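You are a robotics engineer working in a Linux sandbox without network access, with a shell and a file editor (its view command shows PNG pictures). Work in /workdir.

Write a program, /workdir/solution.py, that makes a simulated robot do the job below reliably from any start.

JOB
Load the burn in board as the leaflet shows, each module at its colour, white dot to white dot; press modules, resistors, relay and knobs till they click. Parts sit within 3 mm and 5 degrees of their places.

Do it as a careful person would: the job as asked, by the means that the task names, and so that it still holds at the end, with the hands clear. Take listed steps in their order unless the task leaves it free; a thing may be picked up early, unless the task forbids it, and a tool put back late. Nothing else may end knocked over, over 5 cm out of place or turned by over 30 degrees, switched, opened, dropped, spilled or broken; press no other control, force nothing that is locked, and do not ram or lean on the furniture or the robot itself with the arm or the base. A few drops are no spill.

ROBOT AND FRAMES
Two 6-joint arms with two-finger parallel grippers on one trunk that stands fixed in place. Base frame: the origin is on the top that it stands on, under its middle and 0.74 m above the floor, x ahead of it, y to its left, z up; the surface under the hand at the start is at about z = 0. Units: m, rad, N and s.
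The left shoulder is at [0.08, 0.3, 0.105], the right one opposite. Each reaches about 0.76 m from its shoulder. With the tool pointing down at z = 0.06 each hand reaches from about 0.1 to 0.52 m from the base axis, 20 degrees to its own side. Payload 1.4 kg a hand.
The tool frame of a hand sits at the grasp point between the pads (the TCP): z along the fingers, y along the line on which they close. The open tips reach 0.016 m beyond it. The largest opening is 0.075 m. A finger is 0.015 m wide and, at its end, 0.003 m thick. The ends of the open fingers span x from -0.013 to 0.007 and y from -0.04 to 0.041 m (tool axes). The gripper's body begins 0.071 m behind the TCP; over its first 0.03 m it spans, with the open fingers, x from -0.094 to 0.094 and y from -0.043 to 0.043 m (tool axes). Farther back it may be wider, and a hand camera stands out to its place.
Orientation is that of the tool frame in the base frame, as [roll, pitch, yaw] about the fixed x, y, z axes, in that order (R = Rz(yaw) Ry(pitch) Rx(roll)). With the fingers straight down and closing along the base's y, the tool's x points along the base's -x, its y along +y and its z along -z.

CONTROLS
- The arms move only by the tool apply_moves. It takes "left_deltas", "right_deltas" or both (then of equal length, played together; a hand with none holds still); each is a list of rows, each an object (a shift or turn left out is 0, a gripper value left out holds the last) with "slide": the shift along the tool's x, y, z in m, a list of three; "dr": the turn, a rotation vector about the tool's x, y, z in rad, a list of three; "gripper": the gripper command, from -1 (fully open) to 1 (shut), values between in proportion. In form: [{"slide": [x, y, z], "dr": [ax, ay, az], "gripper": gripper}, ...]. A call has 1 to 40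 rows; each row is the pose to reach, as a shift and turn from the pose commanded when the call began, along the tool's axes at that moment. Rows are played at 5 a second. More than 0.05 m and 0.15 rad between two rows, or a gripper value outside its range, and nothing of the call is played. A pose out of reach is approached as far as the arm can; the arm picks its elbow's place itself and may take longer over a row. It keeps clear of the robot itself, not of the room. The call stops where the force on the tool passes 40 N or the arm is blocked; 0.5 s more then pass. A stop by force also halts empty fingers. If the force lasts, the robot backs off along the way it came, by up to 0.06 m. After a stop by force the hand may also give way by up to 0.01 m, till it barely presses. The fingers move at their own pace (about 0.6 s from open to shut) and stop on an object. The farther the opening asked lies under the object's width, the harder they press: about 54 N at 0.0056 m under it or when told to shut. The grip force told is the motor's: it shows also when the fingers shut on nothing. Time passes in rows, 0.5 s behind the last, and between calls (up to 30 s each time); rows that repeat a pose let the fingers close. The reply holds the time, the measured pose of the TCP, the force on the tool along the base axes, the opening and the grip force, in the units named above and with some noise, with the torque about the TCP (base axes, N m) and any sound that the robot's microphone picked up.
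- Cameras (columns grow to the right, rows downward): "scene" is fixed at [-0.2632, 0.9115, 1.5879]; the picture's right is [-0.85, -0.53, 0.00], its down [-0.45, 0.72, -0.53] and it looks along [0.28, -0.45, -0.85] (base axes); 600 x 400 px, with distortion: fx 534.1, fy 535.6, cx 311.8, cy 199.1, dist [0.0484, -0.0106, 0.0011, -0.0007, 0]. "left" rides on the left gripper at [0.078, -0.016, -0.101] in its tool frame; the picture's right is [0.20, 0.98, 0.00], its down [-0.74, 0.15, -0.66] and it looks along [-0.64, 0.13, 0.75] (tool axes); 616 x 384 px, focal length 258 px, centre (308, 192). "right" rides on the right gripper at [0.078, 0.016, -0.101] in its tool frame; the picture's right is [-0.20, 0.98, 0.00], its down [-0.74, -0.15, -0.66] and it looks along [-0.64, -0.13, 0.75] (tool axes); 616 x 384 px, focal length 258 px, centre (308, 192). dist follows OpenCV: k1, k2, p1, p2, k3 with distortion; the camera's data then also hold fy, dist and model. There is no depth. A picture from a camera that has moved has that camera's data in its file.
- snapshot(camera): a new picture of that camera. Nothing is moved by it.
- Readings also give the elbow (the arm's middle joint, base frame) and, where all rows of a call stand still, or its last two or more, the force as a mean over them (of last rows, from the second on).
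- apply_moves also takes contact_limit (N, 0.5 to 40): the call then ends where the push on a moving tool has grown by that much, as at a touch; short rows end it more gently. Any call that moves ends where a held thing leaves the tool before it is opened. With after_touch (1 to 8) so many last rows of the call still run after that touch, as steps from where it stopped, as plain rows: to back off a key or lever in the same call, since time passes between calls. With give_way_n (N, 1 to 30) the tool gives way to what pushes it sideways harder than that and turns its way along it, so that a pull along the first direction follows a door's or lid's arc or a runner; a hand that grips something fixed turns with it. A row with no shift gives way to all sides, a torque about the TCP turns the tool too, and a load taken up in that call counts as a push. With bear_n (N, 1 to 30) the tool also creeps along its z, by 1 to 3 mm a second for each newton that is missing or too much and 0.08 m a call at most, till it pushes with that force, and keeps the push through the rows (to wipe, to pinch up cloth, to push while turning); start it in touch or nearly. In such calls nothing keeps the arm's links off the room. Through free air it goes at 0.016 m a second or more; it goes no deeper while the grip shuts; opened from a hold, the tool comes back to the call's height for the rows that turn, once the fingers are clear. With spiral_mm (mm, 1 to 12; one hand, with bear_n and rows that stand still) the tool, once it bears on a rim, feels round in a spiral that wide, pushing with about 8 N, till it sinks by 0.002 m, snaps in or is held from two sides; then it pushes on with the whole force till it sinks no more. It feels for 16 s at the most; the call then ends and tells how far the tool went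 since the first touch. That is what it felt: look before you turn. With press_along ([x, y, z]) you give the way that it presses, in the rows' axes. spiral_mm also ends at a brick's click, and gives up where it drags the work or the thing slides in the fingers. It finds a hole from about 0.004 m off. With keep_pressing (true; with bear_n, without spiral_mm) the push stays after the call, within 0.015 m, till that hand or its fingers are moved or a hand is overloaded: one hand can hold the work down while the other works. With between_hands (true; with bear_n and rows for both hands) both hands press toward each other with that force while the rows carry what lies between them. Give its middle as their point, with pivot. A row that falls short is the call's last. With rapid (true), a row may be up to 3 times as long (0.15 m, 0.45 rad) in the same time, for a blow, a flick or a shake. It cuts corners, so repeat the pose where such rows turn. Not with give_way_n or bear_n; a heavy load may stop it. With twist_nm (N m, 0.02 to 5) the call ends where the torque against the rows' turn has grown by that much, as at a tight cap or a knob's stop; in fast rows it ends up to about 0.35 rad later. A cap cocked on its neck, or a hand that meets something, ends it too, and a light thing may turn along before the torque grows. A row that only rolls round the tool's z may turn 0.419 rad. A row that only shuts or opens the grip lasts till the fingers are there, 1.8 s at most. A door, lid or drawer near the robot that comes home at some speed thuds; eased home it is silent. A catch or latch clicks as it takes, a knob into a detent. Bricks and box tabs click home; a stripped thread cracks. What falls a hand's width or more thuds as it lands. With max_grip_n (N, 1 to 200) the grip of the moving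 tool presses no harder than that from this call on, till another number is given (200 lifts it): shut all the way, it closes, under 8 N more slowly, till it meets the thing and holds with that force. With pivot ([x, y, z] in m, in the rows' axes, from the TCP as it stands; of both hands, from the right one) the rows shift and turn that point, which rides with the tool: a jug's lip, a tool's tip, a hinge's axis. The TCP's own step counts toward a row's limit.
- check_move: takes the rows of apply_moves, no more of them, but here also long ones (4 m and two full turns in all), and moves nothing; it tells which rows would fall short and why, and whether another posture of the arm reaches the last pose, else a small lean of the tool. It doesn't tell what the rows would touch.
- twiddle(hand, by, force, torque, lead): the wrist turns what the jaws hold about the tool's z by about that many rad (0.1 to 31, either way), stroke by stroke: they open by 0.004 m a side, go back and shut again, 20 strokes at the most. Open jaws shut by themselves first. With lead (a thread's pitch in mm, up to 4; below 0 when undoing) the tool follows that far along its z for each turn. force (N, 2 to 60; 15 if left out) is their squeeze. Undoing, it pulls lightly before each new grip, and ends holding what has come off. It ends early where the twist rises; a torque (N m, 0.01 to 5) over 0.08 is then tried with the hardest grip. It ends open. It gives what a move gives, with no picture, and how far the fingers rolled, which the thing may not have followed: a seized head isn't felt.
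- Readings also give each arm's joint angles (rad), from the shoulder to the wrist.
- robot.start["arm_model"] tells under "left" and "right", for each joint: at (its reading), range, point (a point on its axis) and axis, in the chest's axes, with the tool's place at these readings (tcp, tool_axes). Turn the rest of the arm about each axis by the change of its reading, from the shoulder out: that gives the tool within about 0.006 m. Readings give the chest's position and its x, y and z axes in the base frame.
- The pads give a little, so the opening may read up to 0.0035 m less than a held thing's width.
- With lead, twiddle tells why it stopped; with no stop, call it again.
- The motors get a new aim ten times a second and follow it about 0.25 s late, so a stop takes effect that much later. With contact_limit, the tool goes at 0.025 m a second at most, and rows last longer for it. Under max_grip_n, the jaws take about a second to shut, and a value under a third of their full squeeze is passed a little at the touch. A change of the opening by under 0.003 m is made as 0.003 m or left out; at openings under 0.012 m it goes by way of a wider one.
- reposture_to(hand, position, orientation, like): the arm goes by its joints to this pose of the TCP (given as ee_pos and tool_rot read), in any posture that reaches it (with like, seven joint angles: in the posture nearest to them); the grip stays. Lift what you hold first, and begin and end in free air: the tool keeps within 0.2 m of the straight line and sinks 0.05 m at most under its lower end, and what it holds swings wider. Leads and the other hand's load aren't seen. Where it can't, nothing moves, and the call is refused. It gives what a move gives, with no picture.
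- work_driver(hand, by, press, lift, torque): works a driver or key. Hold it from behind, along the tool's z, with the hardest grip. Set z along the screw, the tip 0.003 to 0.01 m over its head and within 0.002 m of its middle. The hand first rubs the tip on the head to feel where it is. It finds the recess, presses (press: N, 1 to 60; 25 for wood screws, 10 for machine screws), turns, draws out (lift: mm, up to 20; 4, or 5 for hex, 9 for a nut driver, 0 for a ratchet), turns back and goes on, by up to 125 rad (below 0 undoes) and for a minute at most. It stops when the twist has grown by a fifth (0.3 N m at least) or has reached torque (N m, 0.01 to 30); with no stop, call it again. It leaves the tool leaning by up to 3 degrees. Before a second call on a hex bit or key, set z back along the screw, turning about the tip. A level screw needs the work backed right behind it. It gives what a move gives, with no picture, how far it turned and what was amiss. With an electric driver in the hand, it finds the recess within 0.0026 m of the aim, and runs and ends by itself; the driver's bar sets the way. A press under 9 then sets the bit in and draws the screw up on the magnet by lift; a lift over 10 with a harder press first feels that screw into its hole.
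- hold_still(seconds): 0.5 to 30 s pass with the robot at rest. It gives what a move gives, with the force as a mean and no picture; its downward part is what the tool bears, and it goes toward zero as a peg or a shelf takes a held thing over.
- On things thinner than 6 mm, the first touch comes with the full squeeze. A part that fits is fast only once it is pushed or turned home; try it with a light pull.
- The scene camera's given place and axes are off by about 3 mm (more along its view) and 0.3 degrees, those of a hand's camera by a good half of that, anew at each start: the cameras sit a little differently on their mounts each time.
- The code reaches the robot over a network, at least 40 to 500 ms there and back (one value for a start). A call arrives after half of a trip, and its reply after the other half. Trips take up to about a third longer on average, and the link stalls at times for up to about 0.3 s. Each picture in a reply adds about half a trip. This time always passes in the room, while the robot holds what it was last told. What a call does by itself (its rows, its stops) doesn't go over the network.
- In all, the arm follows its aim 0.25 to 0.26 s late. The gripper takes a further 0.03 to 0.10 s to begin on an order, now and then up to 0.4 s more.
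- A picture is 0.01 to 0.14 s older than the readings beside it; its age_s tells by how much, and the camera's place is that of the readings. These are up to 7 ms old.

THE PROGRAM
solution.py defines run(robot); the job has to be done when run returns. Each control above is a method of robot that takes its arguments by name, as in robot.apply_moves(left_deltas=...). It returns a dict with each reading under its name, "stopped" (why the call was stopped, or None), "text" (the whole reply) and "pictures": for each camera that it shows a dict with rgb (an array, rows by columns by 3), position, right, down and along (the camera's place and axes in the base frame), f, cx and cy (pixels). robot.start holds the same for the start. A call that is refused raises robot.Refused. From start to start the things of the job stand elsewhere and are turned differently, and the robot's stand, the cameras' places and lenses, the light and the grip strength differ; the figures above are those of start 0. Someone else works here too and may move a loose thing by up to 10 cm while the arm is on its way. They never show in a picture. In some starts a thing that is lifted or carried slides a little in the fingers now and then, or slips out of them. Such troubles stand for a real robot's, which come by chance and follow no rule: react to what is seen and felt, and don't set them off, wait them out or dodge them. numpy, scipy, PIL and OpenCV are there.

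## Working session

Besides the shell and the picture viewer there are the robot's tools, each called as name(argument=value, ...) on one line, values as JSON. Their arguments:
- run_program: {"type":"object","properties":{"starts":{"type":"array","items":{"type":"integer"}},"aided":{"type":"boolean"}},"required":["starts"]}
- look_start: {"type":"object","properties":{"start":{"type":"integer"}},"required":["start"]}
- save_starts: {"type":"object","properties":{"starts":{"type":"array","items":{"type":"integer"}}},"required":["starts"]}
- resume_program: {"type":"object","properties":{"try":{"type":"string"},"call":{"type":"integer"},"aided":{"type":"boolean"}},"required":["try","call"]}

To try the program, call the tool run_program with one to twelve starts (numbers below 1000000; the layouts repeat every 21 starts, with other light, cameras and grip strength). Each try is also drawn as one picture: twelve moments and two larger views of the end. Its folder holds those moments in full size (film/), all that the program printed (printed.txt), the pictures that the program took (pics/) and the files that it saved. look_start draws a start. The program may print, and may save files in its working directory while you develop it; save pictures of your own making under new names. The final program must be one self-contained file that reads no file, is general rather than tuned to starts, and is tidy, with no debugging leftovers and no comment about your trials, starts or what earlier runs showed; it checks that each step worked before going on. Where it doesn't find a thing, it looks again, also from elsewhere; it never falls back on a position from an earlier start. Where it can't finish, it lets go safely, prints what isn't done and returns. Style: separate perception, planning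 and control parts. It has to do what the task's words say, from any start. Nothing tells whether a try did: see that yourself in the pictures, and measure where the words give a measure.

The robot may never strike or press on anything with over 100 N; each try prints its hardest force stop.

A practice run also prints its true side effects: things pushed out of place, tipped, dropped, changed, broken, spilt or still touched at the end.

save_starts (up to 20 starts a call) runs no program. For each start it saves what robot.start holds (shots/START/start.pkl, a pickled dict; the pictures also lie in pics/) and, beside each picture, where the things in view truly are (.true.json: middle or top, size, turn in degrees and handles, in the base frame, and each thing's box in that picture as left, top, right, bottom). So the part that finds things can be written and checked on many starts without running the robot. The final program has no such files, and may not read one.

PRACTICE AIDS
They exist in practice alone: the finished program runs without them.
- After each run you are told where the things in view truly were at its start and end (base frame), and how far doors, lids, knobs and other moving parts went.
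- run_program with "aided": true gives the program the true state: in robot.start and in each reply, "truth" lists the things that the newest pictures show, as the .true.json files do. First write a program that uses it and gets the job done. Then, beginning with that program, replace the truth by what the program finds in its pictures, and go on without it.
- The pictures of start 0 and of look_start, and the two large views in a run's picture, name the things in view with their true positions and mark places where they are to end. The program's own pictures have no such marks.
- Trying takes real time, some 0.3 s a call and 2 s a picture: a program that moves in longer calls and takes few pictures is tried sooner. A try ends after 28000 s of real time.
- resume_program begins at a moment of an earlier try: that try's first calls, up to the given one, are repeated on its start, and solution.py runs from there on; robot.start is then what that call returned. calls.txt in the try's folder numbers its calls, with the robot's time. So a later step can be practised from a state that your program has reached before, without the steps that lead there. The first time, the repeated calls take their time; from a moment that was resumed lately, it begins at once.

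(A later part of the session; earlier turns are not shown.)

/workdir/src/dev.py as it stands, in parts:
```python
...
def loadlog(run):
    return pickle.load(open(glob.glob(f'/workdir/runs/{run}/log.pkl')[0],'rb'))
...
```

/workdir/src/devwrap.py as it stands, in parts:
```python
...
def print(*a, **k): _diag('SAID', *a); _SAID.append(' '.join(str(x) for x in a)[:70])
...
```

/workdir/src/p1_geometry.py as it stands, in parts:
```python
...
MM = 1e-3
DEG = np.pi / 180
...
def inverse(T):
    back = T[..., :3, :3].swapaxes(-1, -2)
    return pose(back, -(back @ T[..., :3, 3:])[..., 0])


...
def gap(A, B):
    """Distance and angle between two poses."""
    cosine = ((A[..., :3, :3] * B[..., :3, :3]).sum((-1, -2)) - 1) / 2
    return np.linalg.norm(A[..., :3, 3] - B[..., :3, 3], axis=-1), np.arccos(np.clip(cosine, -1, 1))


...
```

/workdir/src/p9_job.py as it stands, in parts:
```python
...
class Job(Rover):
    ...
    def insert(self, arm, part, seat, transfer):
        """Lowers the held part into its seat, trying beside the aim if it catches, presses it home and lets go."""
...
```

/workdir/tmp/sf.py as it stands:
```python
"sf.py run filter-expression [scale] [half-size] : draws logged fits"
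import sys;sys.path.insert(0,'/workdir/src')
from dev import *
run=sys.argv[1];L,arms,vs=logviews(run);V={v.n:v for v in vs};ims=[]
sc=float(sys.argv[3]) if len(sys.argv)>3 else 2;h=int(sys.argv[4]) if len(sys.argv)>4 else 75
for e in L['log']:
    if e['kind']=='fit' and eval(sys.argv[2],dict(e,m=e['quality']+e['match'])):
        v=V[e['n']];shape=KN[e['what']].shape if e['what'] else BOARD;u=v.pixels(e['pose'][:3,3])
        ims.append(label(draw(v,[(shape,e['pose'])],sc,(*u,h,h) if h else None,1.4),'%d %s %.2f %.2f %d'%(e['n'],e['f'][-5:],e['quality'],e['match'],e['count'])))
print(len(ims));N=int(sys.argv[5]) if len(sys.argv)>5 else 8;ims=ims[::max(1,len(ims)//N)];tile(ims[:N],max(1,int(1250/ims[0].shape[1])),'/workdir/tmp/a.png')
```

run_program(starts=[0,1,2,3], aided=true)

```text
start 0: the program ran to its end; ended at 4587 s after 3065 calls; force stops 0; side effects: none; picture: runs/014_start0/film.png
truly, at the start (base frame, m): heat sink middle [0.271, -0.348, 0.011], turned -157.0 degrees; heat sink middle [0.442, -0.337, 0.011], turned -89.0 degrees; red hybrid module middle [0.348, 0.325, 0.015], turned -90.0 degrees; blue hybrid module middle [0.184, 0.153, 0.009], turned 128.0 degrees; blue hybrid module middle [0.411, 0.325, 0.015], turned 90.0 degrees; red hybrid module middle [0.411, 0.267, 0.015], turned -90.0 degrees; blue hybrid module middle [0.49, 0.243, 0.015], turned 8.0 degrees; red hybrid module middle [0.474, 0.325, 0.015], turned 90.0 degrees; blue hybrid module middle [0.208, 0.387, 0.009], turned -56.0 degrees; red hybrid module middle [0.3, 0.299, 0.015], turned 176.0 degrees; load resistor middle [0.561, 0.415, 0.006], turned -4.0 degrees; load resistor middle [0.361, 0.424, 0.009], turned 107.0 degrees; load resistor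 middle [0.212, 0.458, 0.006], turned 32.0 degrees; load resistor middle [0.382, 0.228, 0.01], turned -159.0 degrees; push knob middle [0.324, -0.217, 0.009], turned 124.0 degrees; push knob middle [0.338, -0.122, 0.009], turned 104.0 degrees
truly, at the end (base frame, m): heat sink middle [0.294, 0.071, 0.052], turned -90.0 degrees; heat sink middle [0.362, 0.071, 0.052], turned 90.0 degrees; red hybrid module middle [0.362, 0.094, 0.033], turned -90.0 degrees; blue hybrid module middle [0.294, 0.094, 0.033], turned -90.0 degrees; blue hybrid module middle [0.362, 0.046, 0.033], turned -90.0 degrees; red hybrid module middle [0.362, -0.002, 0.033], turned -91.0 degrees; blue hybrid module middle [0.362, 0.142, 0.033], turned -90.0 degrees; red hybrid module middle [0.294, 0.142, 0.033], turned -90.0 degrees; blue hybrid module middle [0.294, 0.046, 0.033], turned -90.0 degrees; red hybrid module middle [0.294, -0.002, 0.033], turned -90.0 degrees; load resistor middle [0.561, 0.415, 0.006], turned -4.0 degrees; load resistor middle [0.361, 0.424, 0.009], turned 107.0 degrees; load resistor middle [0.418, -0.002, 0.038], turned -90.0 degrees; load resistor middle [0.382, 0.227, 0.01], turned -159.0 degrees; push knob middle [0.324, -0.217, 0.009], turned 124.0 degrees; push knob middle [0.294, -0.038, 0.056], turned 118.0 degrees
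calls 3065 pics 480 sim 4587 cpu 352 {'moves': 34, 'tries': 106, 'taps': 0, 'searches': 7} said 40 ['resistor 1: the left arm fell short: stopped in row 32 (left hand): th', 'resistor 1: no resistor is found within reach', 'resistor 1: no resistor is found within reach'] ['not done: resistor 1, resistor 2, resistor 3, relay 1, knob 2']

start 1: the program ran to its end; ended at 2411 s after 1176 calls; force stops 0; side effects: none; picture: runs/014_start1/film.png
truly, at the start (base frame, m): heat sink middle [0.357, -0.451, 0.011], turned -170.0 degrees; heat sink middle [0.373, -0.277, 0.011], turned -6.0 degrees; red hybrid module middle [0.34, 0.264, 0.015], turned -50.0 degrees; blue hybrid module middle [0.217, 0.175, 0.009], turned -144.0 degrees; blue hybrid module middle [0.423, 0.32, 0.015], turned 118.0 degrees; red hybrid module middle [0.447, 0.204, 0.015], turned -69.0 degrees; blue hybrid module middle [0.494, 0.119, 0.009], turned -147.0 degrees; red hybrid module middle [0.482, 0.255, 0.015], turned 90.0 degrees; blue hybrid module middle [0.282, 0.271, 0.015], turned 17.0 degrees; red hybrid module middle [0.356, 0.198, 0.015], turned -90.0 degrees; load resistor middle [0.18, 0.029, 0.006], turned -60.0 degrees; load resistor middle [0.549, 0.263, 0.006], turned 58.0 degrees; load resistor middle [0.22, 0.103, 0.006], turned 97.0 degrees; load resistor middle [0.482, 0.384, 0.006], turned -146.0 degrees; push knob middle [0.609, -0.289, 0.009], turned 159.0 degrees; push knob middle [0.493, -0.082, 0.009], turned -173.0 degrees
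truly, at the end (base frame, m): heat sink middle [0.294, -0.03, 0.052], turned -90.0 degrees; heat sink middle [0.362, -0.031, 0.052], turned 90.0 degrees; red hybrid module middle [0.362, -0.102, 0.033], turned -90.0 degrees; blue hybrid module middle [0.294, -0.006, 0.033], turned -90.0 degrees; blue hybrid module middle [0.294, -0.054, 0.033], turned -90.0 degrees; red hybrid module middle [0.294, -0.102, 0.033], turned -90.0 degrees; blue hybrid module middle [0.362, -0.054, 0.033], turned -90.0 degrees; red hybrid module middle [0.294, 0.042, 0.033], turned -90.0 degrees; blue hybrid module middle [0.362, 0.042, 0.033], turned -90.0 degrees; red hybrid module middle [0.362, -0.006, 0.033], turned -90.0 degrees; load resistor middle [0.418, -0.006, 0.038], turned 90.0 degrees; load resistor middle [0.153, 0.149, 0.014], turned -56.0 degrees; load resistor middle [0.413, 0.256, 0.012], turned -178.0 degrees; load resistor middle [0.418, 0.042, 0.038], turned 91.0 degrees; push knob middle [0.362, -0.138, 0.056], turned 5.0 degrees; push knob middle [0.362, 0.078, 0.056], turned 79.0 degrees
calls 1176 pics 206 sim 2411 cpu 186 {'moves': 52, 'tries': 21, 'taps': 0, 'searches': 5} said 18 ['resistor 1: the resistor is not where it was', 'resistor 1: no clear way for the left arm', 'resistor 2: the right arm fell short: stopped in row 39 (right hand): '] ['not done: resistor 3, resistor 4']

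start 2: the program ran to its end; ended at 1361 s after 818 calls; force stops 0; side effects: none; picture: runs/014_start2/film.png
truly, at the start (base frame, m): heat sink middle [0.238, -0.203, 0.011], turned 177.0 degrees; heat sink middle [0.275, -0.317, 0.011], turned 179.0 degrees; red hybrid module middle [0.348, 0.225, 0.015], turned -90.0 degrees; blue hybrid module middle [0.244, 0.169, 0.013], turned 129.0 degrees; blue hybrid module middle [0.403, 0.217, 0.015], turned 108.0 degrees; red hybrid module middle [0.431, 0.155, 0.015], turned 69.0 degrees; blue hybrid module middle [0.47, 0.086, 0.009], turned -48.0 degrees; red hybrid module middle [0.52, 0.231, 0.012], turned -76.0 degrees; blue hybrid module middle [0.239, 0.234, 0.012], turned -100.0 degrees; red hybrid module middle [0.343, 0.132, 0.013], turned -154.0 degrees; load resistor middle [0.474, 0.355, 0.006], turned 180.0 degrees; load resistor middle [0.283, 0.366, 0.006], turned -6.0 degrees; load resistor middle [0.459, 0.217, 0.012], turned 71.0 degrees; load resistor middle [0.407, 0.359, 0.006], turned 177.0 degrees; push knob middle [0.316, -0.444, 0.009], turned 134.0 degrees; push knob middle [0.533, -0.324, 0.009], turned 53.0 degrees
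truly, at the end (base frame, m): heat sink middle [0.362, -0.029, 0.052], turned -90.0 degrees; heat sink middle [0.294, -0.029, 0.052], turned -90.0 degrees; red hybrid module middle [0.362, -0.006, 0.033], turned -90.0 degrees; blue hybrid module middle [0.362, -0.054, 0.033], turned -90.0 degrees; blue hybrid module middle [0.294, -0.006, 0.033], turned -90.0 degrees; red hybrid module middle [0.362, -0.102, 0.033], turned -90.0 degrees; blue hybrid module middle [0.294, -0.054, 0.032], turned -90.0 degrees; red hybrid module middle [0.294, 0.042, 0.033], turned -90.0 degrees; blue hybrid module middle [0.362, 0.042, 0.033], turned -89.0 degrees; red hybrid module middle [0.294, -0.102, 0.033], turned -90.0 degrees; load resistor middle [0.418, -0.006, 0.038], turned 89.0 degrees; load resistor middle [0.283, 0.366, 0.006], turned -6.0 degrees; load resistor middle [0.418, -0.054, 0.038], turned 90.0 degrees; load resistor middle [0.418, 0.042, 0.038], turned 90.0 degrees; push knob middle [0.362, -0.138, 0.056], turned -19.0 degrees; push knob middle [0.362, 0.078, 0.056], turned -115.0 degrees
calls 818 pics 117 sim 1361 cpu 107 {'moves': 32, 'tries': 19, 'taps': 0, 'searches': 0} said 10 ['resistor 4: no resistor is found within reach', 'resistor 4: no resistor is found within reach', 'resistor 4: no resistor is found within reach'] ['not done: resistor 4']

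start 3: the program ran to its end; ended at 3195 s after 2009 calls; force stops 0; side effects: none; picture: runs/014_start3/film.png
truly, at the start (base frame, m): heat sink middle [0.296, -0.103, 0.011], turned -3.0 degrees; heat sink middle [0.542, -0.261, 0.011], turned -153.0 degrees; red hybrid module middle [0.365, 0.373, 0.015], turned -113.0 degrees; blue hybrid module middle [0.285, 0.267, 0.015], turned -90.0 degrees; blue hybrid module middle [0.424, 0.457, 0.009], turned -88.0 degrees; red hybrid module middle [0.411, 0.267, 0.015], turned -90.0 degrees; blue hybrid module middle [0.493, 0.271, 0.015], turned 151.0 degrees; red hybrid module middle [0.548, 0.395, 0.009], turned -99.0 degrees; blue hybrid module middle [0.296, 0.341, 0.015], turned 40.0 degrees; red hybrid module middle [0.348, 0.267, 0.015], turned -90.0 degrees; load resistor middle [0.492, 0.184, 0.006], turned 157.0 degrees; load resistor middle [0.448, 0.335, 0.012], turned 40.0 degrees; load resistor middle [0.173, 0.377, 0.006], turned -179.0 degrees; load resistor middle [0.492, 0.49, 0.006], turned -8.0 degrees; push knob middle [0.356, -0.253, 0.009], turned -19.0 degrees; push knob middle [0.179, 0.087, 0.009], turned 54.0 degrees
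truly, at the end (base frame, m): heat sink middle [0.361, 0.069, 0.052], turned -90.0 degrees; heat sink middle [0.293, 0.071, 0.052], turned -90.0 degrees; red hybrid module middle [0.362, -0.002, 0.033], turned -90.0 degrees; blue hybrid module middle [0.294, 0.094, 0.033], turned -90.0 degrees; blue hybrid module middle [0.362, 0.046, 0.033], turned -90.0 degrees; red hybrid module middle [0.294, -0.002, 0.033], turned -90.0 degrees; blue hybrid module middle [0.294, 0.046, 0.033], turned -90.0 degrees; red hybrid module middle [0.362, 0.094, 0.033], turned -91.0 degrees; blue hybrid module middle [0.362, 0.142, 0.033], turned -90.0 degrees; red hybrid module middle [0.294, 0.142, 0.033], turned -91.0 degrees; load resistor middle [0.492, 0.184, 0.006], turned 157.0 degrees; load resistor middle [0.448, 0.335, 0.012], turned 40.0 degrees; load resistor middle [0.418, 0.142, 0.038], turned 90.0 degrees; load resistor middle [0.464, -0.119, 0.014], turned -91.0 degrees; push knob middle [0.294, -0.038, 0.056], turned -34.0 degrees; push knob middle [0.362, -0.038, 0.056], turned 107.0 degrees
calls 2009 pics 279 sim 3195 cpu 215 {'moves': 50, 'tries': 71, 'taps': 0, 'searches': 2} said 31 ['resistor 1: the resistor is not where it was', 'resistor 2: no resistor is found within reach', 'resistor 2: no resistor is found within reach'] ['not done: resistor 2, resistor 3, resistor 4, knob 3']
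```

```bash
cd /workdir; for s in 0 2; do echo == $s; awk '/SAID/{k=$0; sub(/^[0-9]+ /,"",k); if(k==p) next; p=k} !/no plan/||!seen[$5 $6 $7]++{print}' runs/014_start$s/diag.txt | cut -c1-190 | head -42; done
```

```text
== 0
49 survey 19 parts, least merit 1.34 l0.87+0.5 l0.88+0.7 l0.91+0.7 l0.91+0.9 l0.68+0.6 l0.92+0.8 l0.63+0.0 l0.82+0.5
49   no plan resistor [0.226 0.454 0.006]
49   no plan resistor [0.375 0.415 0.006]
49   no plan resistor [0.574 0.398 0.006]
49   no plan resistor [0.393 0.215 0.006]
59  pick blue module left at 0.221 0.381 0.009 tilt 0>0 w40 cost 1.8 final 1 l0.81+0.6
64   down at 0.360 0.260 h0.84+0.4
72  pick red module left at 0.359 0.314 0.014 tilt 0>0 w26 cost 1.7 final 1 l0.87+0.7
77   down at 0.215 0.095 h0.83+0.5
84  pick red module left at 0.420 0.254 0.013 tilt 0>0 w26 cost 1.7 final 1 l0.88+0.7
89   down at 0.155 0.095 h0.77+0.4
97  pick blue module left at 0.358 0.260 0.014 tilt 0>0 w40 cost 1.8 final 1 l0.90+0.6
102   down at 0.155 -0.010 h0.83+0.4
109  pick blue module left at 0.421 0.313 0.014 tilt 0>0 w26 cost 1.7 final 1 l0.76+0.6
114   down at 0.210 0.030 h0.79+0.3
121  pick red module left at 0.311 0.291 0.014 tilt 0>0 w26 cost 1.8 final 1 l0.82+0.9
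122    call apply_moves {'stopped': 'stopped in row 32 (left hand): the held thing left the tool; the commanded pose is now the measured one'}
122   down at 0.215 -0.030
122 SAID resistor 1: the left arm fell short: stopped in row 32 (left hand): the held thing left the tool; the commanded pose is now the measured one
128   search red module -> 4
128 SAID resistor 1: no resistor is found within reach
128 SAID resistor 2: no resistor is found within reach
128 SAID resistor 3: no resistor is found within reach
136  pick resistor left at 0.226 0.454 0.005 tilt 5>5 w28 cost 9.6 final 0 l0.94+1.0
142   down at 0.155 -0.130 h0.89+0.3
153  pick resistor right at 0.151 -0.129 0.007 tilt 30>50 w28 cost 7.9 final 0 l0.96+1.0
158   down at 0.510 -0.300 h0.90+0.6
160 SAID resistor 4: the resistor is not where it was
171  pick resistor right at 0.493 -0.314 0.006 tilt 40>40 w28 cost 4.5 final 0 l0.13-0.5 l0.10+0.2 l0.81+0.4 l0.79+0.6
177   down at 0.270 -0.170 h0.76+0.7
186  pick resistor right at 0.273 -0.169 0.014 tilt 10>10 w12 cost 1.8 final 1 l0.80+0.8
203   lined up held moved 1.0mm 0.7deg, board off 1.8mm h0.69+0.4 B0.86/917 h0.70+0.3 B0.84/829
208   pressed 2 steps
210 resistor 4: clicked 1 home 1
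223  pick relay left at 0.484 -0.007 0.010 tilt 25>25 w32 cost 7.6 final 0 l0.86+0.8 l0.74+1.0
228   down at 0.155 -0.130 h0.84+0.4
242  pick relay right at 0.153 -0.129 0.012 tilt 50>40 w22 cost 5.8 final 1 l0.88+1.0 l0.84+0.8
254   lined up held moved 0.9mm 1.8deg, board off 3.3mm h0.83+0.9 B0.86/835 h0.84+0.9 B0.88/753
262   pressed 5 steps
265 relay 1: clicked 0 home 0 B0.87/923 s0.38-0.4
265 SAID relay 1: the relay is not home
267 SAID relay 1: the relay is not where it was
== 2
49 survey 19 parts, least merit 1.40 l0.86+0.7 l0.89+0.8 l0.80+0.5 l0.86+0.7 l0.84+0.7 l0.73+0.7 l0.70+0.4 l0.74+0.4
49   no plan resistor [0.267 0.371 0.006]
62  pick resistor left at 0.391 0.366 0.005 tilt 5>5 w28 cost 5.2 final 0 l0.93+0.9
67   down at 0.370 0.280 h0.85+0.6
73  pick resistor left at 0.371 0.281 0.011 tilt 30>50 w28 cost 3.6 final 0 l0.95+1.0
78   down at 0.290 0.185 h0.45-0.1
85  pick resistor left at 0.288 0.186 0.019 tilt 10>10 w28 cost 1.6 final 1 l0.75+0.4 l0.74+0.4
101   lined up held moved 1.0mm 1.2deg, board off 0.4mm h0.79+0.1 B0.84/366 h0.76-0.0 B0.79/306
106   pressed 2 steps
108 resistor 1: clicked 1 home 1
117  pick resistor left at 0.458 0.366 0.006 tilt 5>5 w28 cost 5.2 final 0 l0.88+0.8
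122   down at 0.370 0.280 h0.88+0.7
128  pick resistor left at 0.366 0.280 0.011 tilt 30>50 w28 cost 3.6 final 0 l0.94+1.0
133   down at 0.290 0.185 h0.20-0.0
140  pick resistor left at 0.289 0.186 0.019 tilt 10>10 w28 cost 1.8 final 1 l0.81+0.4 l0.80+0.4
152   lined up held moved 1.6mm 1.0deg, board off 1.0mm h0.85+0.3 B0.83/487 h0.75+0.1 B0.79/479
160   pressed 5 steps
162 resistor 2: clicked 1 home 1
173  pick resistor left at 0.455 0.225 0.012 tilt 5>5 w28 cost 9.5 final 0 l0.69+0.6 l0.86+0.6 l0.91+0.8
178   down at 0.290 0.185 h0.85+0.6
189  pick resistor right at 0.290 0.186 0.013 tilt 45>35 w28 cost 8.1 final 0 l0.88+0.4
194   down at 0.500 -0.270 h0.96+0.7
200  pick resistor right at 0.501 -0.270 0.013 tilt 50>40 w12 cost 5.7 final 1 l0.91+0.1 l0.92+0.1
217   lined up held moved 0.6mm 1.1deg, board off 0.8mm h0.87+0.9 B0.86/1060 h0.90+0.9 B0.86/1065
222   pressed 2 steps
224 resistor 3: clicked 1 home 1
224 SAID resistor 4: no resistor is found within reach
233  pick relay right at 0.270 -0.375 0.011 tilt 30>50 w22 cost 3.8 final 0 l0.86+1.0 l0.96+1.0
238   down at 0.155 0.020 h0.92+1.0
244  pick relay right at 0.158 0.020 0.016 tilt 0>0 w22 cost 1.4 final 1 l0.77+1.0
256   lined up held moved 0.7mm 0.6deg, board off 0.4mm h0.83+1.0 B0.80/753 h0.83+1.0 B0.81/654
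261   pressed 2 steps
263 relay 1: clicked 1 home 1
271  pick blue module left at 0.230 0.234 0.011 tilt 8>0 w40 cost 1.7 final 1 l0.72+0.5 l0.71+0.5
285   lined up held moved 0.7mm 1.0deg, board off 1.6mm h0.75+0.3 B0.79/655 h0.75+0.2 B0.76/593
290   pressed 2 steps
292 blue module 1: clicked 1 home 1
301  pick red module left at 0.344 0.228 0.015 tilt 0>0 w26 cost 1.8 final 1 l0.82+0.6
317   lined up held moved 0.9mm 0.0deg, board off 1.6mm h0.75+0.4 B0.78/748 h0.82+0.5 B0.77/732
323   pressed 3 steps
325 red module 1: clicked 1 home 1
331  pick blue module left at 0.236 0.171 0.012 tilt 7>5 w40 cost 3.2 final 0 l0.74+0.5 l0.73+0.5
```

```bash
cd /workdir; for s in 0 3; do echo == $s; grep -n -A400 "heat sink 2: clicked" runs/014_start$s/diag.txt | cut -d- -f2- | cut -c1-150 | awk '/lined up/{c++; if(c>3) next} !/lined up/{if(c>3) print "   ...",c; c=0} {print}' | head -36; done
```

```text
== 0
218:1047 heat sink 2: clicked 0 home 1 B0.80/545 s0.93+0.9
1057  pick knob left at 0.297 -0.108 0.009 tilt 0>0 w16 cost 1.7 final 1 l0.71+0.8
1062   lined up held moved 0.3mm 0.5deg, board off 1.3mm h0.73+0.9 B0.77/659 h0.72+0.9 B0.78/610
1067   pressed 1 steps
1069 knob 1: clicked 1 home 1
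1082  pick knob right at 0.406 -0.147 0.009 tilt 0>0 w16 cost 1.5 final 1 l0.90+0.9
1089   lined up h0.67+0.9 B0.77/564 h0.63+0.9 B0.77/601 h0.63+0.9 B0.78/625
1089 SAID knob 2: the knob in the fingers and the board do not both show
1094   down at 0.480 -0.140 h0.62+0.9
1104  pick knob right at 0.479 -0.134 0.009 tilt 0>0 w16 cost 1.4 final 1 l0.79+0.9
1121   lined up held moved 2.9mm 0.8deg, board off 2.0mm h0.91+0.9 B0.75/329 h0.80+0.9 B0.75/321
1141   lined up held moved 0.2mm 0.1deg, board off 1.6mm h0.85+0.9 B0.75/330 h0.93+0.9 B0.74/291
1162   lined up held moved 0.2mm 0.1deg, board off 2.3mm h0.91+0.9 B0.74/330 h0.97+0.9 B0.73/294
   ... 14
1365 SAID knob 2: the knob does not go in
1370   down at 0.480 -0.140 h0.80+0.8
1382  pick knob right at 0.479 -0.132 0.009 tilt 0>0 w16 cost 1.4 final 1 l0.79+0.9
1399   lined up held moved 4.0mm 0.2deg, board off 0.9mm h0.80+0.8 B0.79/365 h0.90+0.9 B0.83/360
1419   lined up held moved 0.2mm 0.1deg, board off 1.5mm h0.89+0.9 B0.82/369 h0.90+0.9 B0.81/334
1439   lined up held moved 0.2mm 0.0deg, board off 1.6mm h0.91+0.9 B0.83/371 h0.92+0.9 B0.81/337
   ... 14
1654 SAID knob 2: the knob does not go in
1659   down at 0.480 -0.140 h0.89+0.8
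1671  pick knob right at 0.480 -0.137 0.009 tilt 0>0 w16 cost 1.5 final 1 l0.82+0.9
1679   lined up h0.50+0.8 B0.69/520 h0.56+0.9 B0.72/556 h0.56+0.9 B0.71/568
1679 SAID knob 2: the knob in the fingers and the board do not both show
1684   down at 0.480 -0.140 h0.63+0.9
1695  pick knob right at 0.481 -0.136 0.008 tilt 0>0 w16 cost 1.5 final 1 l0.82+0.8
1707   lined up held moved 0.9mm 2.5deg, board off 2.0mm h0.92+0.9 B0.78/339 h0.89+0.9 B0.71/285
1727   lined up held moved 0.1mm 0.1deg, board off 2.0mm h0.92+0.9 B0.72/303 h0.90+0.9 B0.71/287
1741   lined up held moved 0.1mm 0.0deg, board off 2.6mm h0.85+0.9 B0.72/300 h0.93+0.9 B0.71/287
   ... 14
1970 SAID knob 2: the knob does not go in
1975   down at 0.480 -0.140 h0.78+0.8
1984  pick knob right at 0.480 -0.128 0.008 tilt 0>0 w16 cost 1.4 final 1 l0.78+0.9
1992   lined up h0.56+0.9 B0.74/602 h0.47+0.9 B0.75/621 h0.53+0.9 B0.76/691
== 3
279:1388 heat sink 2: clicked 0 home 1 B0.74/435 s0.79+0.3
1399  pick knob left at 0.181 0.087 0.009 tilt 0>0 w16 cost 1.5 final 1 l0.79+0.9
1416   lined up held moved 1.8mm 2.9deg, board off 1.3mm h0.81+0.9 B0.77/639 h0.69+0.9 B0.76/542
1429   lined up held moved 0.1mm 0.5deg, board off 1.2mm h0.67+0.9 B0.73/533
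1442   lined up held moved 0.1mm 0.3deg, board off 2.1mm h0.67+0.9 B0.76/546
   ... 14
1627 SAID knob 1: the knob does not go in
1632   down at 0.460 0.285 h0.77+0.6
1644  pick knob left at 0.460 0.286 0.015 tilt 0>0 w16 cost 1.4 final 1 l0.80+0.6
1661   lined up held moved 2.3mm 6.4deg, board off 2.4mm h0.65+0.8 B0.77/420 h0.61+0.8 B0.77/353
1669   pressed 4 steps
1671 knob 1: clicked 1 home 1
1681  pick knob right at 0.220 -0.198 0.009 tilt 5>5 w16 cost 1.5 final 1 l0.78+0.8
1692   lined up held moved 1.2mm 1.5deg, board off 1.9mm h0.75+0.9 B0.77/311 h0.71+0.9 B0.74/282
1697   pressed 1 steps
1699 knob 2: clicked 1 home 1
1707  pick knob right at 0.504 -0.046 0.009 tilt 20>20 w16 cost 2.7 final 1 l0.63+0.8
1713   lined up h0.70+0.6 B0.77/351 h0.58+0.7 B0.78/394 h0.67+0.7 B0.80/428
1713 SAID knob 3: the knob in the fingers and the board do not both show
1718   down at 0.155 -0.010 h0.52+0.8
1721 SAID knob 3: the knob is not where it was
1722 SAID knob 3: no clear way for the left arm
1723 SAID knob 3: no clear way for the left arm
1723 SAID knob 3: no clear way for the left arm
1733  pick knob left at 0.097 -0.075 0.009 tilt 15>15 w16 cost 1.7 final 1 l0.00-1.0 l0.00-1.0 l0.66+0.9
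1750   lined up held moved 1.6mm 1.2deg, board off 1.4mm h0.61+0.9 B0.78/450 h0.55+0.9 B0.79/388
1771   lined up held moved 0.4mm 1.4deg, board off 2.1mm h0.67+0.9 B0.78/385 h0.74+0.9 B0.78/401
1792   lined up held moved 0.4mm 0.9deg, board off 2.3mm h0.74+0.9 B0.78/389 h0.75+0.9 B0.77/403
   ... 10
1927   pressed 5 steps
1930 knob 3: clicked 0 home 0 B0.80/474 s0.26-0.2
1930 SAID knob 3: the knob is not home
1932 SAID knob 3: the knob is not where it was
1987   search knob -> 3 l0.12-0.0 l0.33+0.7
1996  pick knob right at 0.362 -0.250 0.009 tilt 0>0 w16 cost 1.5 final 1 l0.80+0.8
2002   lined up held moved 0.5mm 0.8deg, board off 0.8mm h0.68+0.9 B0.75/422 h0.64+0.9 B0.75/355
```

```bash
cd /workdir; grep -h "SAID\|call \|search" runs/014_start1/diag.txt runs/014_start3/diag.txt | grep -v "within reach" | cut -c1-230 | head -40
```

```text
54 SAID resistor 1: the resistor is not where it was
59   search resistor -> 4 l0.26+0.6 l0.34+0.6 l0.81+0.9 l0.75+1.0
73 SAID resistor 1: no clear way for the left arm
142    call apply_moves {'stopped': 'stopped in row 39 (right hand): the held thing left the tool; the commanded pose is now the measured one'}
142 SAID resistor 2: the right arm fell short: stopped in row 39 (right hand): the held thing left the tool; the commanded pose is now the measured one
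147   search resistor -> 4 l0.87+0.8 l0.95+0.8
209 SAID resistor 3: the resistor is not where it was
215 SAID resistor 3: the resistor is not where it was
221 SAID resistor 3: the resistor is not where it was
244   search resistor -> 4 l0.45+0.5 l0.98+1.0 l0.00-1.0 l0.00-1.0 l0.00-1.0 l0.00-1.0 l0.00-1.0 l0.86+0.6
307 SAID resistor 3: the fingers did not close on the red module
320    call apply_moves {'stopped': 'stopped in row 6 (left hand): the held thing left the tool; the commanded pose is now the measured one'}
320 SAID resistor 3: the left arm fell short: stopped in row 6 (left hand): the held thing left the tool; the commanded pose is now the measured one
325   search red module -> 4
554    call apply_moves {'stopped': 'stopped in row 4 (left hand): the held thing left the tool; the commanded pose is now the measured one'}
554 SAID resistor 4: the left arm fell short: stopped in row 4 (left hand): the held thing left the tool; the commanded pose is now the measured one
559   search red module -> 4
829    call apply_moves {'stopped': 'stopped in row 6 (right hand): the held thing left the tool; the commanded pose is now the measured one'}
829 SAID red module 2: the right arm fell short: stopped in row 6 (right hand): the held thing left the tool; the commanded pose is now the measured one
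910 SAID blue module 4: the blue module has slid too far in the fingers
1176 SAID not done: resistor 3, resistor 4
77 SAID resistor 1: the resistor is not where it was
82   search resistor -> 4 l0.27-0.0 l0.29+0.1 l0.71+0.6 l0.98+0.9
220 SAID resistor 4: the resistor in the fingers and the board do not both show
593 SAID red module 2: the red module is not home
609 SAID red module 2: the red module in the fingers and the board do not both show
643    call apply_moves {'stopped': 'stopped in row 5 (right hand): the held thing left the tool; the commanded pose is now the measured one'}
643 SAID red module 2: the right arm fell short: stopped in row 5 (right hand): the held thing left the tool; the commanded pose is now the measured one
1070 SAID blue module 3: the blue module does not go in
1088 SAID blue module 3: the blue module has slid too far in the fingers
1193    call apply_moves {'stopped': 'stopped in row 5 (right hand): the held thing left the tool; the commanded pose is now the measured one'}
1193 SAID blue module 4: the right arm fell short: stopped in row 5 (right hand): the held thing left the tool; the commanded pose is now the measured one
1627 SAID knob 1: the knob does not go in
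1713 SAID knob 3: the knob in the fingers and the board do not both show
1721 SAID knob 3: the knob is not where it was
1722 SAID knob 3: no clear way for the left arm
1723 SAID knob 3: no clear way for the left arm
1723 SAID knob 3: no clear way for the left arm
1930 SAID knob 3: the knob is not home
1932 SAID knob 3: the knob is not where it was
```

```bash
cd /workdir; python tmp/sf.py 014_start0 "what=='knob' and (1075<n<1125 or 1365<n<1400 or 1660<n<1700)" 5 30 16; python - <<'E'
import sys;sys.path.insert(0,'/workdir/src')
from dev import *
L=loadlog('014_start0')
for e in L['log']:
    if e['kind']=='call' and e['n'] in range(1070,1125) and e['reply'].get('truth'):
        print(e['n'],[(t['centre'],t['tilt']) for t in e['reply']['truth'] if 'knob' in t['name'] and t['centre'][0]>.34 and t['centre'][1]<.1],e['reply'].get('right_opening'))
E
```

```text
18
1070 [] 0.0356
1071 [] 0.0297
1072 [] None
1073 [] 0.0297
1074 [] 0.0297
1075 [] 0.0297
1076 [] 0.0297
1077 [] 0.0297
1078 [] 0.0297
1079 [] 0.0297
1080 [] 0.0297
1081 [] 0.0145
1082 [] 0.0145
1083 [] 0.0145
1084 [] None
1085 [] 0.0145
1086 [] None
1087 [] 0.0145
1088 [] None
1089 [] 0.0145
1090 [] 0.0145
1091 [] None
1092 [] 0.0145
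1093 [] 0.0274
1094 [] 0.0274
1095 [] 0.0304
1096 [] None
1097 [] 0.0304
1098 [] 0.0304
1099 [] 0.0304
1100 [] 0.0304
1101 [] 0.0304
1102 [] 0.0304
1103 [] 0.0145
1104 [] 0.0145
1105 [] 0.0145
1106 [] None
1107 [] 0.0145
1108 [] 0.0145
1109 [] 0.0145
1110 [] 0.0145
1111 [] 0.0145
1112 [] 0.0145
1113 [] 0.0145
1114 [] None
1115 [] 0.0145
1116 [] 0.0145
1117 [] 0.0145
1118 [] 0.0145
1119 [] 0.0145
1120 [] 0.0145
1121 [] 0.0145
1122 [] 0.0145
1123 [] 0.0145
1124 [] 0.0145
```

View /workdir/tmp/a.png

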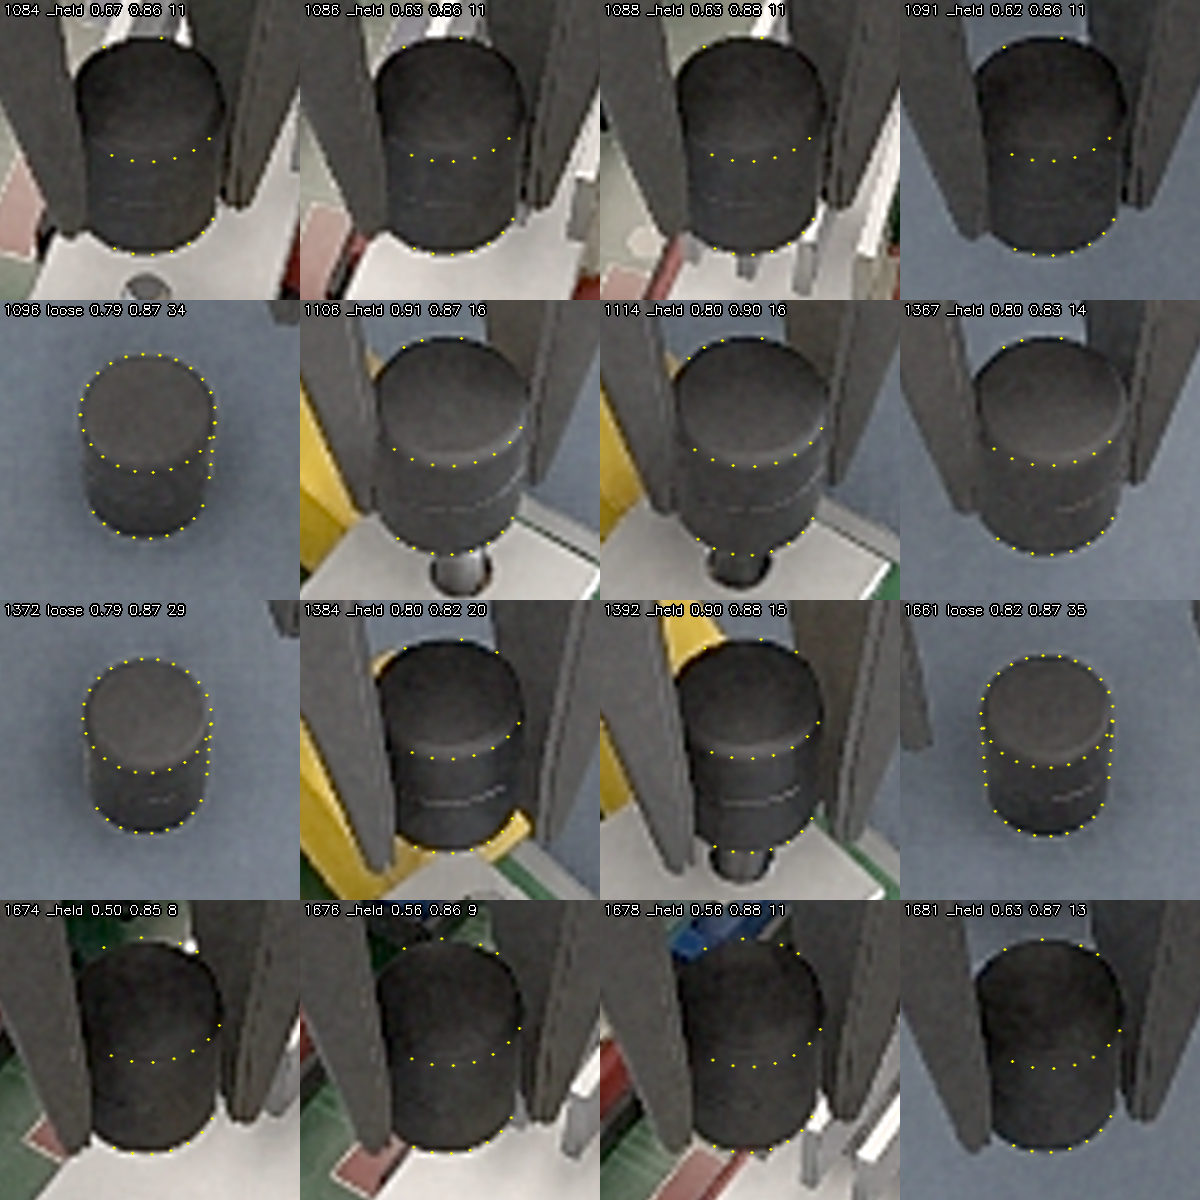

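```bash
cd /workdir; cat > tmp/kn.py <<'E'
"contact heights in insertion tries"
import sys;sys.path.insert(0,'/workdir/src')
from dev import *
run,what=sys.argv[1:3];lo,hi=map(int,sys.argv[3:5])
L=loadlog(run);V={e['n']:e for e in L['log'] if e['kind']=='view'};prev=None;o=''
for e in L['log']:
    if e['kind']=='plan' and e['transfer']: P=e
    if not lo<=e.get('n',0)<=hi: continue
    if e['kind']=='fit' and e['f']=='fit_held': H=V[e['n']]['mount']@e['pose'];w=e['what']
    if e['kind']=='fit' and e['f']=='fit_loaded_board': B=e['camera']@e['pose']
    if e['kind']=='send' and e['by']=='ease_to' and prev['by']=='follow' and what in w:
        inb=inverse(P['board'])@P['transfer']['target'];d=(inverse(B)@e['tool']@H)[:3,3]-inb[:3,3]
        nom=inverse(P['transfer']['grip']);R=(inverse(B)@e['tool'])[:3,:3]
        print(e['n'],'miss in tool axes',(R.T@d/MM*(1,1,-1)).round(1),'held-nominal',((H-nom)[:3,3]/MM).round(1),'rot %.1f'%(gap(H,nom)[1]/DEG))
    if e['kind']=='send': prev=e
E
python tmp/kn.py 014_start0 knob 1040 1480 | awk 'NR<7||NR>14' | head -12; python tmp/kn.py 014_start3 knob 1390 2010 | awk 'NR<4||NR>13' | head -20;  python tmp/kn.py 014_start1 knob 0 2010;python tmp/kn.py 014_start2 knob 0 2010
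```

```text
1419 miss in tool axes [1.5 1.  7.3] held-nominal [1.7 0.  0.7] rot 2.9
1432 miss in tool axes [3.1 0.8 6.8] held-nominal [ 1.7 -0.   0.7] rot 2.4
1445 miss in tool axes [ 2.2 -0.   7.9] held-nominal [ 1.7 -0.   0.7] rot 2.7
1625 miss in tool axes [3.  2.5 7.2] held-nominal [1.4 0.2 1.2] rot 2.6
1664 miss in tool axes [-0.5 -0.8  0.3] held-nominal [ 1.5 -0.1  1.7] rot 6.4
1695 miss in tool axes [-1.3  0.4  0.1] held-nominal [-1.1 -0.  -0.6] rot 1.5
1753 miss in tool axes [3.4 2.8 6.1] held-nominal [-1.4 -0.1 -0.8] rot 1.2
1774 miss in tool axes [1.5 1.5 6.6] held-nominal [-1.6 -0.2 -0.6] rot 2.7
1795 miss in tool axes [ 3.8 -0.1  6.3] held-nominal [-1.9 -0.  -0.4] rot 3.6
1808 miss in tool axes [1.  2.3 6.5] held-nominal [-2.   0.  -0.2] rot 3.8
1828 miss in tool axes [0.8 2.  7.4] held-nominal [-2.2  0.1  0.1] rot 3.9
1844 miss in tool axes [2.  3.2 6.1] held-nominal [-2.4  0.1  0.4] rot 3.8
1860 miss in tool axes [2.  2.4 5.8] held-nominal [-2.6  0.2  0.7] rot 4.1
1880 miss in tool axes [1.8 4.6 5.7] held-nominal [-2.8  0.2  1. ] rot 4.0
1900 miss in tool axes [0.9 1.5 5.8] held-nominal [-2.9  0.3  1.2] rot 4.0
1921 miss in tool axes [1.3 1.2 5.1] held-nominal [-3.1  0.4  1.4] rot 3.9
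2005 miss in tool axes [-0.3 -0.4  1.5] held-nominal [0.2 0.1 0.5] rot 0.8
1045 miss in tool axes [0.1 0.5 0.4] held-nominal [0.5 0.  0.2] rot 0.0
1088 miss in tool axes [1.3 0.7 8.5] held-nominal [ 0.2 -0.2  0.3] rot 0.4
1100 miss in tool axes [-0.3  0.7  0.8] held-nominal [ 0.2 -0.2  0.4] rot 0.6
1126 miss in tool axes [0.3 0.2 1.3] held-nominal [1.6 0.1 1.3] rot 0.8
1171 miss in tool axes [ 0.4 -0.   0.5] held-nominal [-1.1  0.  -0.3] rot 0.3
704 miss in tool axes [-0.7 -0.2  0.3] held-nominal [ 2.5 -0.1  1.4] rot 0.9
735 miss in tool axes [0.  0.1 0.3] held-nominal [ 0.9 -0.1  1.1] rot 7.6
787 miss in tool axes [0.1 0.7 0.1] held-nominal [-1.6  0.1 -0.5] rot 2.3
814 miss in tool axes [-0.1  0.   0.4] held-nominal [-0.2 -0.1 -0.1] rot 1.1Traceback (most recent call last):
  File "/workdir/tmp/kn.py", line 11, in <module>
    if e['kind']=='send' and e['by']=='ease_to' and prev['by']=='follow' and what in w:
                                                                                     ^
NameError: name 'w' is not defined
```

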